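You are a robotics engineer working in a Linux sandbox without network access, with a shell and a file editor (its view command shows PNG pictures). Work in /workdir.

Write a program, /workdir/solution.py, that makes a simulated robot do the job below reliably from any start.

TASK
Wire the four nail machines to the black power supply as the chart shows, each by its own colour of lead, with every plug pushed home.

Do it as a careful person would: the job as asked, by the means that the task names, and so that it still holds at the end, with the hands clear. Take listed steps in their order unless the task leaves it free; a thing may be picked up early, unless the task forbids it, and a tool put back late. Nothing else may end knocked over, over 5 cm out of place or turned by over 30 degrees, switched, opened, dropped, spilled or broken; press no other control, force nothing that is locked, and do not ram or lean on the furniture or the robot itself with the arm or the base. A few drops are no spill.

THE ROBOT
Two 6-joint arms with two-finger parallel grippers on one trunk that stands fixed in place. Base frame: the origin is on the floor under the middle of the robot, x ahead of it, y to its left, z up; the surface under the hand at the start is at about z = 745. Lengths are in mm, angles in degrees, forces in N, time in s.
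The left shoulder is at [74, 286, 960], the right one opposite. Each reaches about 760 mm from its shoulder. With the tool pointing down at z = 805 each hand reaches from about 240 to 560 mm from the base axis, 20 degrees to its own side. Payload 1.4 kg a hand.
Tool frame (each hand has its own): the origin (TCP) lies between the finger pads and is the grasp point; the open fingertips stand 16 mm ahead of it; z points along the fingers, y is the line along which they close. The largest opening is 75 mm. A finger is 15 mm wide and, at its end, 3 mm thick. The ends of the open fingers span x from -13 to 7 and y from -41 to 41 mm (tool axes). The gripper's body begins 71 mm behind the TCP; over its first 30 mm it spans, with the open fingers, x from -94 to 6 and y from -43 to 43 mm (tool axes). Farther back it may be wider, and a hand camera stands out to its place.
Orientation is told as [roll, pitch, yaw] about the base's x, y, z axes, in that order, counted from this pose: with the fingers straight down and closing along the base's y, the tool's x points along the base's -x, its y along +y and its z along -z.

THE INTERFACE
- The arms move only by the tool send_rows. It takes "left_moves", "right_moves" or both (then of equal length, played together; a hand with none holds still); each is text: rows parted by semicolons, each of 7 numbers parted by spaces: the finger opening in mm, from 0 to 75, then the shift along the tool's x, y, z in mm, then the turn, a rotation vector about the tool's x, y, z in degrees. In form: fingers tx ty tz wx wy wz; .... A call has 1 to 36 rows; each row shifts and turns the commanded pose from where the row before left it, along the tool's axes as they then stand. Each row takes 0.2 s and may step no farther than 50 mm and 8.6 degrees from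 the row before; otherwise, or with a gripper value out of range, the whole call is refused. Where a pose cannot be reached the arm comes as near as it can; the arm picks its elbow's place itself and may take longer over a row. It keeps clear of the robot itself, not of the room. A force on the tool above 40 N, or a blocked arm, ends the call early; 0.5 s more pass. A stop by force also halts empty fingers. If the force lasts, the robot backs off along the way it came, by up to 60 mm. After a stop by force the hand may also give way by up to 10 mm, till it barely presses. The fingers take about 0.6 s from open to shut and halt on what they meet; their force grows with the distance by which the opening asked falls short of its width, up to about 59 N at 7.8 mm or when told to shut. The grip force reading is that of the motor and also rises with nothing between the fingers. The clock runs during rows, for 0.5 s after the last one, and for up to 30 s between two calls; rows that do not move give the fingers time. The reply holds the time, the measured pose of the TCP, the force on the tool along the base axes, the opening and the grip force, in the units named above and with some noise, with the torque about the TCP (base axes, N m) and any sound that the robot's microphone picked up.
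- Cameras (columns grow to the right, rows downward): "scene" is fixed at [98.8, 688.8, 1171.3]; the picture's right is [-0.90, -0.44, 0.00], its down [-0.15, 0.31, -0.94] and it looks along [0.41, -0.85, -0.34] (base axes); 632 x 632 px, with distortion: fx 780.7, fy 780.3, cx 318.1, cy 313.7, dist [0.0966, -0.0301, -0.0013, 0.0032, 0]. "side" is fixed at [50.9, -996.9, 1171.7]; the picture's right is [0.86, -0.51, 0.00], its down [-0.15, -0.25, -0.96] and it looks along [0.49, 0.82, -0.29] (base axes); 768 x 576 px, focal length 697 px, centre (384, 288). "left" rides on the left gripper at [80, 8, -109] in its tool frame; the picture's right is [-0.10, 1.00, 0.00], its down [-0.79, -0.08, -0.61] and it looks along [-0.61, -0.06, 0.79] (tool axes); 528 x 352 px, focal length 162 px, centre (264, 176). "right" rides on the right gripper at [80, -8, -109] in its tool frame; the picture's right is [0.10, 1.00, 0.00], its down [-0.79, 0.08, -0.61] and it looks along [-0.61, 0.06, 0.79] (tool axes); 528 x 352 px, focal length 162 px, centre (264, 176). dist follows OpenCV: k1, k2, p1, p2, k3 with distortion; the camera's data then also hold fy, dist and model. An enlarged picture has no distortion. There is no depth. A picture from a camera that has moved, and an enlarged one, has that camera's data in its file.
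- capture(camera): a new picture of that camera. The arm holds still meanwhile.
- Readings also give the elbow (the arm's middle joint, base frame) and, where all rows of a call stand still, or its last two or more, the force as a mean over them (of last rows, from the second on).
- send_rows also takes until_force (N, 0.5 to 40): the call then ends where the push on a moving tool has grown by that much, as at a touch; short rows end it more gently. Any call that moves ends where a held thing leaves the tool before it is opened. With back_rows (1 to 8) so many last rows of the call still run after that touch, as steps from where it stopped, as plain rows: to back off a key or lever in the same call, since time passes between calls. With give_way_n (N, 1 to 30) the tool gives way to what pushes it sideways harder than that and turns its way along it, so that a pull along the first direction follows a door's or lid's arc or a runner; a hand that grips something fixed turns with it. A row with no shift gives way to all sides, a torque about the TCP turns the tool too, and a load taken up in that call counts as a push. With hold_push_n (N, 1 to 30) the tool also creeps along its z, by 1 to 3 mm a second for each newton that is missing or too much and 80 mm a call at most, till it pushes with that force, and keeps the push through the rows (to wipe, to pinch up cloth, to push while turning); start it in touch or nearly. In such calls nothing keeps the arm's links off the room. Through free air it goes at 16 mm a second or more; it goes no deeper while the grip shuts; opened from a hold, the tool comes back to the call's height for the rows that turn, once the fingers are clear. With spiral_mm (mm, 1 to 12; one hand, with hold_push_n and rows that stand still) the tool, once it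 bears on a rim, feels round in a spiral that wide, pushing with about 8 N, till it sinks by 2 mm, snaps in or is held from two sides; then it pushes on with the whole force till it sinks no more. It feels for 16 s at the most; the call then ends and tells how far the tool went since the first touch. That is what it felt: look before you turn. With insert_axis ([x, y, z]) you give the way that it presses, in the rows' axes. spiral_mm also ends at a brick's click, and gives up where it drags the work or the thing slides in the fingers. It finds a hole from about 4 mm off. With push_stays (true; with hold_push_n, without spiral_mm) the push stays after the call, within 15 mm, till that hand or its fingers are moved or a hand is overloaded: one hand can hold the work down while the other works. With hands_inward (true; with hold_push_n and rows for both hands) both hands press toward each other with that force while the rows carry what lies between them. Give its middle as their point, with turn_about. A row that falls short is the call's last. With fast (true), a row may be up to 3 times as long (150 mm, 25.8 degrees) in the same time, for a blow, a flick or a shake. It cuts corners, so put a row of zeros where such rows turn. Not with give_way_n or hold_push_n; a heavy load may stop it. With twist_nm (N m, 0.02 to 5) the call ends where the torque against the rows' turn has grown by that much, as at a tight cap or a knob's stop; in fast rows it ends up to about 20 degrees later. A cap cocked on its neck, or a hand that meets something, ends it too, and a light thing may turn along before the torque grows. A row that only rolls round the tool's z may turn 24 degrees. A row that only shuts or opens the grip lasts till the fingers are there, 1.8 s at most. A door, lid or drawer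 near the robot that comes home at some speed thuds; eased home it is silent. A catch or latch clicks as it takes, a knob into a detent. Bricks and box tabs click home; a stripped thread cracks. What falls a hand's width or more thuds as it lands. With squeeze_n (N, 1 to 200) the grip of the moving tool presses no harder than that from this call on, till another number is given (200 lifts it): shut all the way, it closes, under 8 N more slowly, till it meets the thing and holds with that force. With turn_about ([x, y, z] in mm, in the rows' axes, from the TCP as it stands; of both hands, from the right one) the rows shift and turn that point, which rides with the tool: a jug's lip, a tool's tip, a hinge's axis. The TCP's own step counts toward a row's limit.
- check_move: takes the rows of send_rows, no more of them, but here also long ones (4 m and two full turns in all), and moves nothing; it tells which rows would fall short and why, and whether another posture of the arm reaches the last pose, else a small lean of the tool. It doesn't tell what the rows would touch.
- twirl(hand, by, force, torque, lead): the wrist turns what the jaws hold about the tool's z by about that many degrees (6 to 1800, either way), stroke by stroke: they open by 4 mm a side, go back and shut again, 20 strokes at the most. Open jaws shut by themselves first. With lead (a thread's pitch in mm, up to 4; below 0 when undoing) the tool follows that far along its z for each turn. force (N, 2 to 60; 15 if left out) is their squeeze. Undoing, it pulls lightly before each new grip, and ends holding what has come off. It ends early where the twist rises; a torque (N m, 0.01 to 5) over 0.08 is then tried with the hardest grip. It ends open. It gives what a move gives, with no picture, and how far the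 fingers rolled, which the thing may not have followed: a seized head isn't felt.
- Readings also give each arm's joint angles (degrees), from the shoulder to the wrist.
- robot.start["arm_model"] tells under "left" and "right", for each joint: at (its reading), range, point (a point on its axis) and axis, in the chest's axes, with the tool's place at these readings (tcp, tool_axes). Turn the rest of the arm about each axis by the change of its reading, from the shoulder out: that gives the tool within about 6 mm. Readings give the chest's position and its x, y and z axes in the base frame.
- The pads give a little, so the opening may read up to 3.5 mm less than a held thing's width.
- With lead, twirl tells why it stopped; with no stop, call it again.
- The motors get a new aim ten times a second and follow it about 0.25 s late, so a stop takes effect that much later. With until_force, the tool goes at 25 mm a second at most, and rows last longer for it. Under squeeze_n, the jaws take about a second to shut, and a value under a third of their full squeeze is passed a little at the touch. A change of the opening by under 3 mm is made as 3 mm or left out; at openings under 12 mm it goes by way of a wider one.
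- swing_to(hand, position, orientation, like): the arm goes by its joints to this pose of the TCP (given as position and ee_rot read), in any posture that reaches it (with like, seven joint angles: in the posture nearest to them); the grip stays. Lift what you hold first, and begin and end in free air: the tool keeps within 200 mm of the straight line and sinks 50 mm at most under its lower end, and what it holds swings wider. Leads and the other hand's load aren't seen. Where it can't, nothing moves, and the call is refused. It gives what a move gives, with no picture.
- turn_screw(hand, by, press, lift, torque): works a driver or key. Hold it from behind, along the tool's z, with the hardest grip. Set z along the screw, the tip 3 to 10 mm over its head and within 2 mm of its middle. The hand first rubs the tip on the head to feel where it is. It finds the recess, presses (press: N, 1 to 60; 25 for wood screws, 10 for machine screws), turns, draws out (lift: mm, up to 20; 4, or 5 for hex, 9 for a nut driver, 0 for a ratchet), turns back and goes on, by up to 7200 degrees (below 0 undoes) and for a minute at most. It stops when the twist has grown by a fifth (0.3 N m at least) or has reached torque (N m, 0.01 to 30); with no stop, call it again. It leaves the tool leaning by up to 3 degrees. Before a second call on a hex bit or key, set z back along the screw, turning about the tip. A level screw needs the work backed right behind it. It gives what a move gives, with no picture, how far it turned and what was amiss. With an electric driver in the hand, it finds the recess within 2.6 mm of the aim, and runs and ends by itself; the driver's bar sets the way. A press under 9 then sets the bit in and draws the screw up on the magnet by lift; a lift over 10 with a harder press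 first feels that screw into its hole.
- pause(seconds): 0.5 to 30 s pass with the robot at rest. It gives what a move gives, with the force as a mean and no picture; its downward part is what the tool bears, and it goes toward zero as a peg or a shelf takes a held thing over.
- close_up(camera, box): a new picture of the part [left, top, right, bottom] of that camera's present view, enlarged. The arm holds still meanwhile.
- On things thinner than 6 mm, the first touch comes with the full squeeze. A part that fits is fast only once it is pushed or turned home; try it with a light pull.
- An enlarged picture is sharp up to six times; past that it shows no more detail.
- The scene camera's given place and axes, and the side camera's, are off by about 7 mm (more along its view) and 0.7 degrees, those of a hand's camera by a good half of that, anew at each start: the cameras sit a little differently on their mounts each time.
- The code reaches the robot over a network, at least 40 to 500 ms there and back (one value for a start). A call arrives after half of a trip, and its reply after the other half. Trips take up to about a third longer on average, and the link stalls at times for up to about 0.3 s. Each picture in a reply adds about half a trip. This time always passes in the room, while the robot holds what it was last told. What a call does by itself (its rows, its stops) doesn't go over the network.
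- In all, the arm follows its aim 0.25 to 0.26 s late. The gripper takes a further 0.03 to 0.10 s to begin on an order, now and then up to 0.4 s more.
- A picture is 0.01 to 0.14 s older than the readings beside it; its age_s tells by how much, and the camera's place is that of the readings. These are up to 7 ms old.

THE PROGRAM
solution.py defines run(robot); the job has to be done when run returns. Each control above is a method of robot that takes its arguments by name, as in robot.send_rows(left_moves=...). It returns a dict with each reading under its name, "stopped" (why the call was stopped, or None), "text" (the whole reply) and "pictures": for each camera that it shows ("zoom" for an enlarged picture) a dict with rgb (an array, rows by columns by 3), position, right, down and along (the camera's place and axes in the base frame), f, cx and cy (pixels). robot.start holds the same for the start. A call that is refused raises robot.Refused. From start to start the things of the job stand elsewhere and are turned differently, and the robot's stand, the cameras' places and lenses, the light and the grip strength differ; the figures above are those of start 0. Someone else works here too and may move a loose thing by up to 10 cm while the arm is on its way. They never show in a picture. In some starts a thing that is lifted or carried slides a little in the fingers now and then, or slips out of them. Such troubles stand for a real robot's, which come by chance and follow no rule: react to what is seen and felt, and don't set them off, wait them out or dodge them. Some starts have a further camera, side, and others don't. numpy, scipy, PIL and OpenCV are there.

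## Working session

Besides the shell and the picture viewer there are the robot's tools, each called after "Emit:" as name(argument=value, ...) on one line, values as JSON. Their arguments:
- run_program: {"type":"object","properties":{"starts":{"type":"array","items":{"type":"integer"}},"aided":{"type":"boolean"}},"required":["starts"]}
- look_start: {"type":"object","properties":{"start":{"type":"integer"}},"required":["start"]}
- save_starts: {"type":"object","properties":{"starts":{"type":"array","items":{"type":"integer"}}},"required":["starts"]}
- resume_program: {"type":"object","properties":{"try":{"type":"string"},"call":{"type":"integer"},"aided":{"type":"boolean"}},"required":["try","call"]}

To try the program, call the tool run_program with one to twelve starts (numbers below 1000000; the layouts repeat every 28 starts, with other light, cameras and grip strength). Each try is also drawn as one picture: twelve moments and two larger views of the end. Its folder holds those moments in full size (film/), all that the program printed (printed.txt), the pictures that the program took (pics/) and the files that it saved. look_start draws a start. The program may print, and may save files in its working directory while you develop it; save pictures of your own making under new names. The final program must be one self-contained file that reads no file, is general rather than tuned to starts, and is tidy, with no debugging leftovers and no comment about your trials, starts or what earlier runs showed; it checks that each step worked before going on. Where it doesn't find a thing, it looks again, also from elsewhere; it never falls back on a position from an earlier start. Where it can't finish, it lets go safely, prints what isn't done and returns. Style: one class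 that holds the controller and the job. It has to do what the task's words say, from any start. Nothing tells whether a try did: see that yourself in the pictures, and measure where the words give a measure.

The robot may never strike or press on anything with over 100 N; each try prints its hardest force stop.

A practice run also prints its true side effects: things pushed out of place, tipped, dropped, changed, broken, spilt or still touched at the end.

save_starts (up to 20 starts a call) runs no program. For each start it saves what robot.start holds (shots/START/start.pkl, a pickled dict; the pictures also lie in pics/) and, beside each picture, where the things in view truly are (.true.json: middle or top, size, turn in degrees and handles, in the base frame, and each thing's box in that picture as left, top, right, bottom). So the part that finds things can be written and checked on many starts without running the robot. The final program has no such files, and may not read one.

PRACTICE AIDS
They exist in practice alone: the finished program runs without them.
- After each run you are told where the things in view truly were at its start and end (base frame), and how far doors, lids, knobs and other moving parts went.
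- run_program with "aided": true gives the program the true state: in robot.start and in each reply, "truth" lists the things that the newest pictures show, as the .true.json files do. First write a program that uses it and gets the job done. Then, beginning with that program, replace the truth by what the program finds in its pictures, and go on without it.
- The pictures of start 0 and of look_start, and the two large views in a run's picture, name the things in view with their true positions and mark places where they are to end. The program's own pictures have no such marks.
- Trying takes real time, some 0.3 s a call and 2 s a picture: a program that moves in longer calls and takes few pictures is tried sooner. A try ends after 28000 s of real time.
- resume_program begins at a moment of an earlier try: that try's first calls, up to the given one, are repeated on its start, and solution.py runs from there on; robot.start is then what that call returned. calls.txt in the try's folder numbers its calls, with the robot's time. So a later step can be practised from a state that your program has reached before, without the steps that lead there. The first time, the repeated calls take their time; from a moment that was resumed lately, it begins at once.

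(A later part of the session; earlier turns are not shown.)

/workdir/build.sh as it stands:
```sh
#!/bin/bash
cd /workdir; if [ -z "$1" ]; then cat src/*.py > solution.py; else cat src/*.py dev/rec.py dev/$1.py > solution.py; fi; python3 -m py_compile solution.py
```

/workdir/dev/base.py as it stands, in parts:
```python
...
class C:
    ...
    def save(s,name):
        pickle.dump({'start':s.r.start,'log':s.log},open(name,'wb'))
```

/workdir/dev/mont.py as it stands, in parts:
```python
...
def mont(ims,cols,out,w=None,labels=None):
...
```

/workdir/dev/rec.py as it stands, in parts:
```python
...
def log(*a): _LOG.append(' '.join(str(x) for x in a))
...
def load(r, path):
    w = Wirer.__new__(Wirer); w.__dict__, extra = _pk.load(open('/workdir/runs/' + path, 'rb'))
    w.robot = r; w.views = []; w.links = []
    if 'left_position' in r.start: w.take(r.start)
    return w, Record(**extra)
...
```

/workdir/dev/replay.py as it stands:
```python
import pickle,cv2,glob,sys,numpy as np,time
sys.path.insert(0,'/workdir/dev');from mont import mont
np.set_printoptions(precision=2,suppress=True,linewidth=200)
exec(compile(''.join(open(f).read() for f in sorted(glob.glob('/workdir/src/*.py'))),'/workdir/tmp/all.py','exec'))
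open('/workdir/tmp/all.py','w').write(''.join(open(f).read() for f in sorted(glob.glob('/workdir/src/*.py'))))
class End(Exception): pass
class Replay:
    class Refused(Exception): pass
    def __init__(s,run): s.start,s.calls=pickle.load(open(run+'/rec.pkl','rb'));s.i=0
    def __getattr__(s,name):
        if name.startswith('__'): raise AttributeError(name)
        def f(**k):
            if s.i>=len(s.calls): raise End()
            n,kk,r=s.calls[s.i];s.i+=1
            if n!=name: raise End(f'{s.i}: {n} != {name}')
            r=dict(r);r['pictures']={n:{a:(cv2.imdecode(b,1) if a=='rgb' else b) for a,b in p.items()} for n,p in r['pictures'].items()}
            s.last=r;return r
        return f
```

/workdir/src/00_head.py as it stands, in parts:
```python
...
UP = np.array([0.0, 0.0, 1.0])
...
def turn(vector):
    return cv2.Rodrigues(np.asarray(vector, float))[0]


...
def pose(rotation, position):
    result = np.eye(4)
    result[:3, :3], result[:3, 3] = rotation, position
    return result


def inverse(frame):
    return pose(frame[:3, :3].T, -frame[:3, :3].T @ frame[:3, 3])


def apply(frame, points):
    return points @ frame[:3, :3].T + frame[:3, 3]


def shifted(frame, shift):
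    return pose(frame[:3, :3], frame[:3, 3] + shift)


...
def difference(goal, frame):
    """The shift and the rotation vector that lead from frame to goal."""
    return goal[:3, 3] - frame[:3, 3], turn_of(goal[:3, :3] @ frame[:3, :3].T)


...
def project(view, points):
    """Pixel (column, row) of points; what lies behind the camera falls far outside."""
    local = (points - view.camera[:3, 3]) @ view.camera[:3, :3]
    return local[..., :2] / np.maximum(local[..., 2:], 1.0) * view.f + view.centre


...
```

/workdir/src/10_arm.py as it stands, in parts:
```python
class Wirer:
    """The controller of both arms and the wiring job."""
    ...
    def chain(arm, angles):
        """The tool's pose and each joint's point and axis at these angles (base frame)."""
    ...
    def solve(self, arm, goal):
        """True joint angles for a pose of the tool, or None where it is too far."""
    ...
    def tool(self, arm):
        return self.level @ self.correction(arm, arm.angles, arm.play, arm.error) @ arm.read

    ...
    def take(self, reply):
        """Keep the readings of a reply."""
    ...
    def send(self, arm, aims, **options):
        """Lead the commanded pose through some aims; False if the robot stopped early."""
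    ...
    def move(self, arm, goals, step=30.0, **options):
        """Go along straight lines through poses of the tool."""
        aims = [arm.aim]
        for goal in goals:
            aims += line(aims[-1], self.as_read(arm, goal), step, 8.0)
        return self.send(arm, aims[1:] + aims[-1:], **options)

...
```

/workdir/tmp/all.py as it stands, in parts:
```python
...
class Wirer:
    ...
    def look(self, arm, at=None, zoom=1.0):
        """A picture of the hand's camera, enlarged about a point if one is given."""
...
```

View /workdir/tmp/m.png

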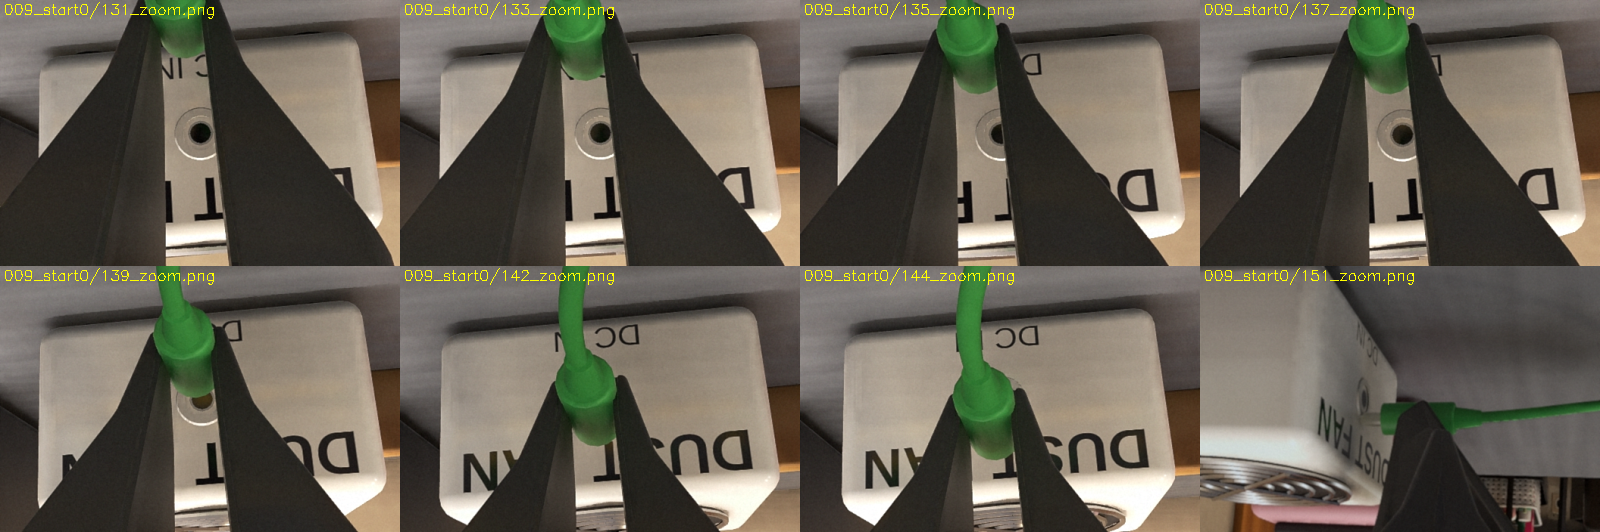

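```bash
cd /workdir && cat > dev/y.py <<'E'
def main(r):
    w, e = load(r, '007_start0/ck_pre.pkl'); sh, ax, G = e.sh, e.ax, e.G
    L, R = w.arms; s = w.inlets[3]
    F = np.array([s.axis, np.cross(UP, s.axis), UP])
    def dither(amp, n, rep, floor=0.0):
        A = L.aim; q = L.angles; T = w.chain(L, q)[0]
        aims = [w.chain(L, q + np.radians(amp) * (floor + (1 - floor) * (1 - k / n)) * (-1) ** k)[0] @ inverse(T) @ A for k in range(n) for _ in range(rep)]
        w.send(L, aims + [A])
    def jerr(): return np.degrees(w.solve(L, w.level @ L.aim) - w.solve(L, w.level @ L.read))
    rng = np.random.default_rng(0)
    base = np.array([0.4, 0.5, 0.6, 0.6, 0.6, 0.5])
    for amp, n, rep in ((base, 10, 1), (base * 1.6, 12, 1), (base, 10, 2), (base * 2.5, 20, 1)):
        log('==', amp, n, rep)
        for k in range(5):
            Q = shifted(G, (np.array([-20, 0, 0]) + rng.uniform(-6, 6, 3)) @ F)
            w.move(L, [Q], step=6); a = difference(w.tool(L), Q)[0]; ja = jerr()
            dither(amp, n, rep); log(a, ja, '->', difference(w.tool(L), Q)[0], jerr())
E
./build.sh y
```

```text
(no output)
```

Emit:
resume_program(try="007_start0", call=106)

```text
start 0: the program ran to its end; ended at 276 s after 32 calls; force stops 0; side effects: green lead b is still touched; picture: runs/010_start0/film.png
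truly, at the start (base frame, mm): red lead middle [439.0, -313.0, 747.0]; red plug middle [430.0, -143.0, 751.0], turned 176.0 degrees; red plug middle [474.0, -147.0, 751.0], turned 0.0 degrees; green lead middle [340.0, 187.0, 747.0]; green plug middle [332.0, 17.0, 751.0], turned 155.0 degrees; green plug middle [377.0, 21.0, 751.0], turned -179.0 degrees; yellow lead middle [377.0, 120.0, 748.0]; yellow plug middle [357.0, -49.0, 751.0], turned 2.0 degrees; yellow plug middle [402.0, -48.0, 751.0], turned 3.0 degrees; blue lead middle [325.0, -359.0, 747.0]; blue plug middle [343.0, -190.0, 751.0], turned -13.0 degrees; blue plug middle [387.0, -201.0, 751.0], turned -13.0 degrees; wax warmer middle [573.0, -286.0, 796.0], turned -88.0 degrees; dust fan middle [560.0, 104.0, 779.0], turned -88.0 degrees; brush cleaner middle [579.0, -436.0, 797.0], turned -88.0 degrees; nail drill middle [555.0, 254.0, 791.0], turned -88.0 degrees
truly, at the end (base frame, mm): red lead middle [439.0, -313.0, 747.0]; red plug middle [430.0, -143.0, 751.0], turned 176.0 degrees; red plug middle [474.0, -147.0, 751.0], turned 0.0 degrees; green lead middle [343.0, 192.0, 752.0]; green plug middle [332.0, 17.0, 751.0], turned 45.0 degrees; green plug middle [472.0, 97.0, 779.0], turned -166.0 degrees; yellow lead middle [376.0, 120.0, 748.0]; yellow plug middle [357.0, -49.0, 751.0], turned 3.0 degrees; yellow plug middle [401.0, -48.0, 751.0], turned 4.0 degrees; blue lead middle [325.0, -359.0, 747.0]; blue plug middle [343.0, -190.0, 751.0], turned -13.0 degrees; blue plug middle [387.0, -201.0, 751.0], turned -13.0 degrees; dust fan middle [560.0, 104.0, 779.0], turned -88.0 degrees; nail drill middle [555.0, 254.0, 791.0], turned -88.0 degrees; power supply middle [691.0,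 -86.0, 779.0], turned -88.0 degrees; wax warmer middle [573.0, -286.0, 796.0], turned -88.0 degrees
Traceback (most recent call last):
  File "solution.py", line 835, in run
    try: main(r)
         ~~~~^^^
  File "solution.py", line 868, in main
    dither(amp, n, rep); log(a, ja, '->', difference(w.tool(L), Q)[0], jerr())
    ~~~~~~^^^^^^^^^^^^^
  File "solution.py", line 859, in dither
    w.send(L, aims + [A])
    ~~~~~~^^^^^^^^^^^^^^^
  File "solution.py", line 321, in send
    reply = self.robot.send_rows(**{arm.name + "_moves": "; ".join(rows)}, **options)
  File "solution.py", line 827, in f
    r = getattr(s.r, name)(**k)
Refused: row 2 steps farther than a row can; nothing moved
```

```bash
cd /workdir && d=$(ls -d runs/* | tail -1); cat $d/log.txt | cut -c1-200
```

```text
== [0.4 0.5 0.6 0.6 0.6 0.5] 10 1
[-3.03  1.42 -4.29] [ 0.1  -0.38 -0.2  -0.19  0.4   0.03] -> [-2.93  0.49 -1.68] [ 0.03  0.08 -0.39 -0.09  0.44  0.  ]
[-2.55 -1.75 -2.68] [-0.12 -0.24 -0.17  0.1   0.36 -0.18] -> [-3.46  0.37 -2.5 ] [-0.02 -0.04 -0.39 -0.09  0.23  0.16]
[-2.71 -0.6   0.75] [-0.01  0.41 -0.35 -0.24  0.26 -0.05] -> [-2.49 -0.62 -0.36] [-0.    0.26 -0.48  0.16  0.28  0.07]
[-3.1   0.76 -0.22] [-0.08  0.37 -0.55 -0.12  0.09  0.04] -> [-2.69  0.16 -2.74] [-0.05 -0.06 -0.58  0.44  0.28  0.08]
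[-2.97  3.27 -5.13] [ 0.07 -0.15 -1.05  0.9   0.41  0.33] -> [-1.    1.94 -1.13] [-0.01  0.07 -0.34  0.09  0.15 -0.01]
== [0.64 0.8  0.96 0.96 0.96 0.8 ] 12 1
[-3.65 -1.19 -3.18] [-0.09 -0.19 -0.39  0.14  0.19  0.05] -> [-1.82 -1.45  0.34] [ 0.04  0.24 -0.3   0.13  0.31  0.23]
[-2.56  3.1   0.3 ] [ 0.08  0.53 -0.63 -0.19  0.44  0.51] -> [-1.88  1.82 -2.81] [-0.06 -0.09 -0.53  0.37  0.22  0.  ]
[-0.94 -0.91 -2.2 ] [-0.1  -0.18 -0.4   0.74  0.13 -0.17] -> [-2.8  -0.28 -2.56] [-0.05 -0.1  -0.42  0.22  0.19  0.05]
[-2.35 -0.84 -0.25] [-0.04  0.34 -0.7   0.54  0.24  0.13] -> [-2.57  0.67 -1.64] [-0.16  0.08 -0.47  0.12 -0.   -0.03]
[-4.44 -0.85 -1.03] [-0.27  0.24 -0.53 -0.18 -0.3  -0.33] -> [-2.48 -1.52 -0.84] [-0.05  0.05 -0.18 -0.09  0.25  0.16]
== [0.4 0.5 0.6 0.6 0.6 0.5] 10 2
[-0.5   0.35  2.02] [-0.1   0.46 -0.19 -0.16  0.3  -0.  ] -> [-1.84  0.78 -0.86] [ 0.09  0.21 -0.52  0.23  0.38 -0.07]
[-1.61  0.23 -2.63] [ 0.05 -0.17 -0.36  0.36  0.2  -0.24] -> [-1.14  1.49 -1.22] [ 0.2   0.04 -0.3   0.08  0.22  0.04]
[-0.14  0.78 -2.9 ] [ 0.13 -0.39 -0.11  0.36  0.11 -0.07] -> [-3.18  1.8  -3.66] [-0.05 -0.07 -0.79  0.49  0.13  0.04]
[-1.44  2.13  0.53] [ 0.1   0.43 -0.52  0.04  0.24  0.19] -> [-1.82  1.93 -1.44] [ 0.01  0.11 -0.49  0.15  0.09 -0.02]
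[-1.28  2.01  0.86] [ 0.22  0.53 -0.72  0.37  0.21  0.09] -> [-1.06 -0.13 -0.5 ] [-0.07  0.   -0.07 -0.07  0.04  0.01]
== [1.   1.25 1.5  1.5  1.5  1.25] 20 1
```

```bash
cd /workdir && cat > dev/y.py <<'E'
def main(r):
    w, e = load(r, '007_start0/ck_pre.pkl'); sh, ax, G = e.sh, e.ax, e.G
    L, R = w.arms; s = w.inlets[3]
    w.move(L, [shifted(G, -25 * s.axis)], step=6)
    p0 = L.read[:3, 3].copy(); a0 = L.aim[:3, 3].copy()
    D = []
    def st(): D.append(np.r_[L.aim[:3, 3] - a0, L.read[:3, 3] - a0, np.degrees(w.solve(L, w.level @ L.aim)), np.degrees(L.angles)])
    st()
    for k in range(4): w.take(r.pause(seconds=1.0)); st()
    for d in np.eye(3):
        for sg in [1] * 10 + [-1] * 16 + [1] * 6:
            w.send(L, [shifted(L.aim, 0.6 * sg * d)]); st()
    np.save('D.npy', D)
E
./build.sh y
```

```text
(no output)
```

Emit:
resume_program(try="007_start0", call=106)

```text
start 0: the program ran to its end; ended at 299 s after 101 calls; force stops 0; side effects: green lead b is still touched; picture: runs/011_start0/film.png
truly, at the start (base frame, mm): red lead middle [439.0, -313.0, 747.0]; red plug middle [430.0, -143.0, 751.0], turned 176.0 degrees; red plug middle [474.0, -147.0, 751.0], turned 0.0 degrees; green lead middle [340.0, 187.0, 747.0]; green plug middle [332.0, 17.0, 751.0], turned 155.0 degrees; green plug middle [377.0, 21.0, 751.0], turned -179.0 degrees; yellow lead middle [377.0, 120.0, 748.0]; yellow plug middle [357.0, -49.0, 751.0], turned 2.0 degrees; yellow plug middle [402.0, -48.0, 751.0], turned 3.0 degrees; blue lead middle [325.0, -359.0, 747.0]; blue plug middle [343.0, -190.0, 751.0], turned -13.0 degrees; blue plug middle [387.0, -201.0, 751.0], turned -13.0 degrees; wax warmer middle [573.0, -286.0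, 796.0], turned -88.0 degrees; dust fan middle [560.0, 104.0, 779.0], turned -88.0 degrees; brush cleaner middle [579.0, -436.0, 797.0], turned -88.0 degrees; nail drill middle [555.0, 254.0, 791.0], turned -88.0 degrees
truly, at the end (base frame, mm): red lead middle [439.0, -313.0, 747.0]; red plug middle [430.0, -143.0, 751.0], turned 176.0 degrees; red plug middle [474.0, -147.0, 751.0], turned 0.0 degrees; green lead middle [342.0, 192.0, 751.0]; green plug middle [332.0, 17.0, 751.0], turned 34.0 degrees; green plug middle [463.0, 99.0, 776.0], turned 38.0 degrees; yellow lead middle [376.0, 120.0, 748.0]; yellow plug middle [357.0, -49.0, 751.0], turned 3.0 degrees; yellow plug middle [401.0, -48.0, 751.0], turned 4.0 degrees; blue lead middle [325.0, -359.0, 747.0]; blue plug middle [343.0, -190.0, 751.0], turned -13.0 degrees; blue plug middle [387.0, -201.0, 751.0], turned -13.0 degrees; dust fan middle [560.0, 104.0, 779.0], turned -88.0 degrees; nail drill middle [555.0, 254.0, 791.0], turned -88.0 degrees; power supply middle [691.0, -86.0, 779.0], turned -88.0 degrees; wax warmer middle [573.0, -286.0, 796.0], turned -88.0 degrees
```

```bash
cd /workdir && d=$(ls -d runs/* | tail -1); cat > dev/plot.py <<'E'
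import numpy as np,cv2
def plot(series,w=700,h=200,title=''):
    im=np.full((h,w,3),255,np.uint8);a=np.concatenate(series);lo,hi=a.min(),a.max()+1e-9
    for s,c in zip(series,[(200,0,0),(0,0,220),(0,150,0),(0,0,0)]):
        p=np.c_[np.linspace(10,w-10,len(s)),h-10-(s-lo)/(hi-lo)*(h-20)].astype(np.int32)
        cv2.polylines(im,[p],False,c,1,cv2.LINE_AA)
        for q in p: cv2.circle(im,tuple(map(int,q)),2,c,-1)
    cv2.putText(im,f'{title} range {hi-lo:.2f}',(5,14),0,.5,(0,0,0));return im
E
python3 - <<E
import sys;sys.path.insert(0,'dev')
from plot import *;from mont import mont
D=np.load('$d/D.npy')
mont([plot([D[:,i],D[:,3+i]],title='xyz'[i]) for i in range(3)]+[plot([D[:,6+i],D[:,12+i]],title='J%d'%(i+1)) for i in range(5)],2,'tmp/m.png')
E
```

```text
(no output)
```

View /workdir/tmp/m.png

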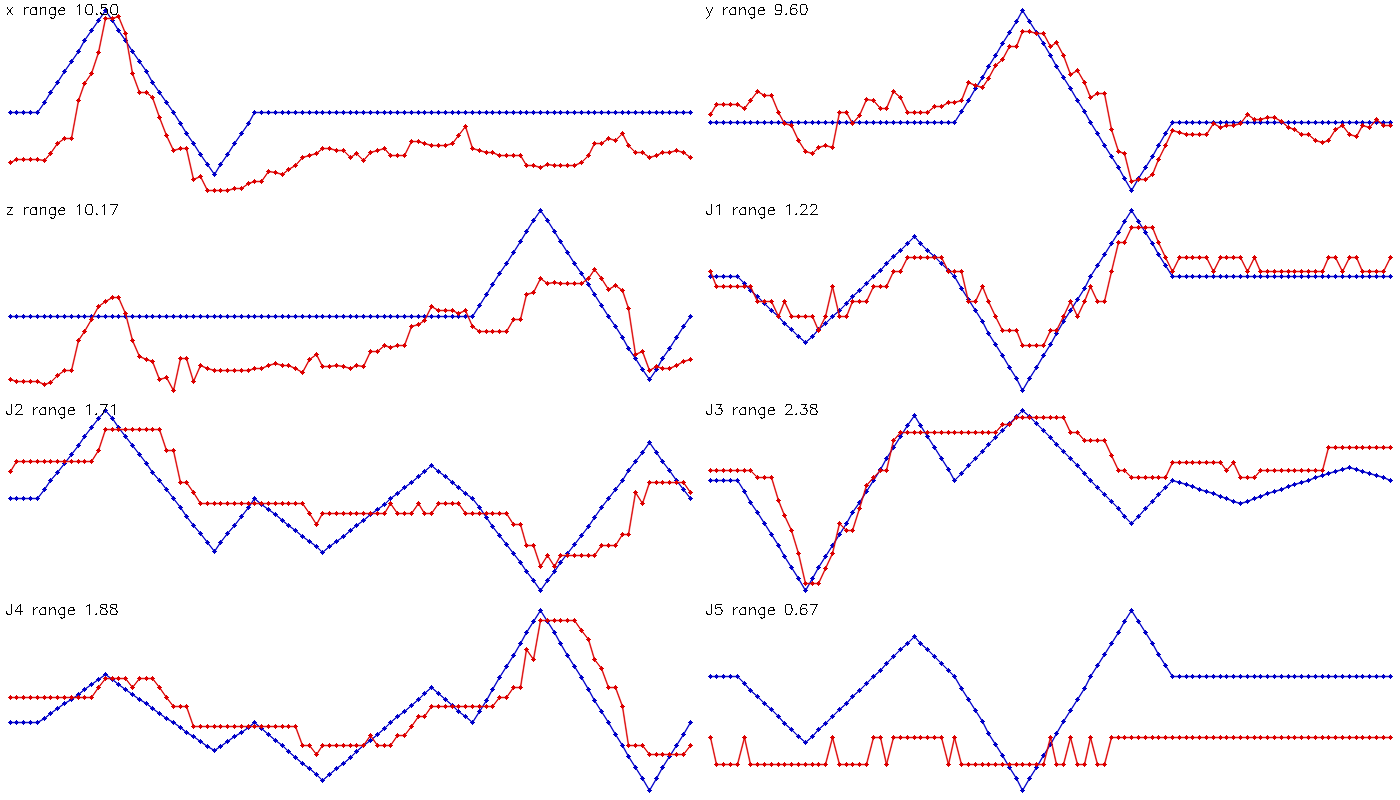

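```bash
cd /workdir && python3 - <<'E'
import sys;sys.path.insert(0,'dev')
from replay import *
r=Replay('runs/008_start0')
for n,k,c in r.calls:
    if 'snap' in c['text']: print({a:b for a,b in c.items() if a not in('pictures','truth','text') and not a.startswith(('left','right','chest'))})
w=Wirer.__new__(Wirer);w.__dict__,e=pickle.load(open('runs/007_start0/ck_pre.pkl','rb'))
L=w.arms[0];print([a.error[6:9] for a in w.arms])
for n,k,c in r.calls[:17]:
    if n=='send_rows':
        for row in k['left_moves'].split(';'):
            v=np.array(row.split(),float);L.aim=L.aim@pose(turn(np.radians(v[4:])),v[1:4])
            if c['stopped']: print('  row',np.linalg.norm((L.aim-L.read)[:3,3]),np.degrees(np.linalg.norm(difference(L.aim,L.read)[1])))
        w.take(c);print(np.linalg.norm((L.aim-L.read)[:3,3]).round(1),np.degrees(np.linalg.norm(difference(L.aim,L.read)[1])).round(1),end='; ')
E
```

```text
{'stopped': None, 't': 208.6, 'heard': 'snap'}
[array([-1.12,  3.96,  8.57]), array([-0.49,  2.96, -4.71])]
3.1 0.1; 2.7 0.2; 4.1 0.2; 5.5 0.5; 23.0 4.4; 44.8 8.6; 70.3 13.5; 94.1 18.3; 118.8 22.7; 144.5 27.8; 168.9 32.9; 192.9 37.9;   row 199.09052910878367 39.089352493663526
  row 205.28964490832018 40.30407742103241
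  row 211.50573346457875 41.51890895337114
  row 217.73645763048 42.73383798568117
228.9 46.0; 
```

View /workdir/runs/008_start0/film.png

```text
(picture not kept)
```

```bash
cd /workdir && python3 - <<'E'
import sys;sys.path.insert(0,'dev')
from replay import *
r=Replay('runs/009_start0')
w=Wirer.__new__(Wirer);w.__dict__,e=pickle.load(open('runs/007_start0/ck_pre.pkl','rb'));w.robot=r
L=w.arms[0];s=w.inlets[3];ims=[]
for k in range(4):
    w.take(r.send_rows());v=w.look(L,s.centre,5)
    im=cv2.resize(v.rgb[...,::-1],None,fx=2,fy=2);im=(255*(im/255)**0.6).astype(np.uint8)
    for sg in(-1,1):
        P=np.array([(6,0,-60),(6,0,-40),(6,0,-20),(6,0,0),(6,0,16),(-7,0,16),(-22,0,-1),(-42,0,-24)],float);P[:,1]=sg*6
        p=(project(v,apply(v.tool,P))*2+.5).astype(np.int32);cv2.polylines(im,[p],False,(0,255,255) if sg>0 else (0,0,255),1)
        for q in p: cv2.circle(im,tuple(map(int,q)),3,(255,0,0),-1)
    cv2.circle(im,tuple((project(v,s.centre)*2+.5).astype(int).tolist()),3,(0,255,0),-1)
    ims.append(im);print(apply(inverse(v.tool),s.centre))
mont(ims[:1]+ims[3:],2,'tmp/m.png',800)
E
```

```text
[-61.41  -0.7   36.93]
[-57.01  -0.2   42.36]
[-51.28   2.58  41.13]
[-51.53  -0.43  42.72]
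```

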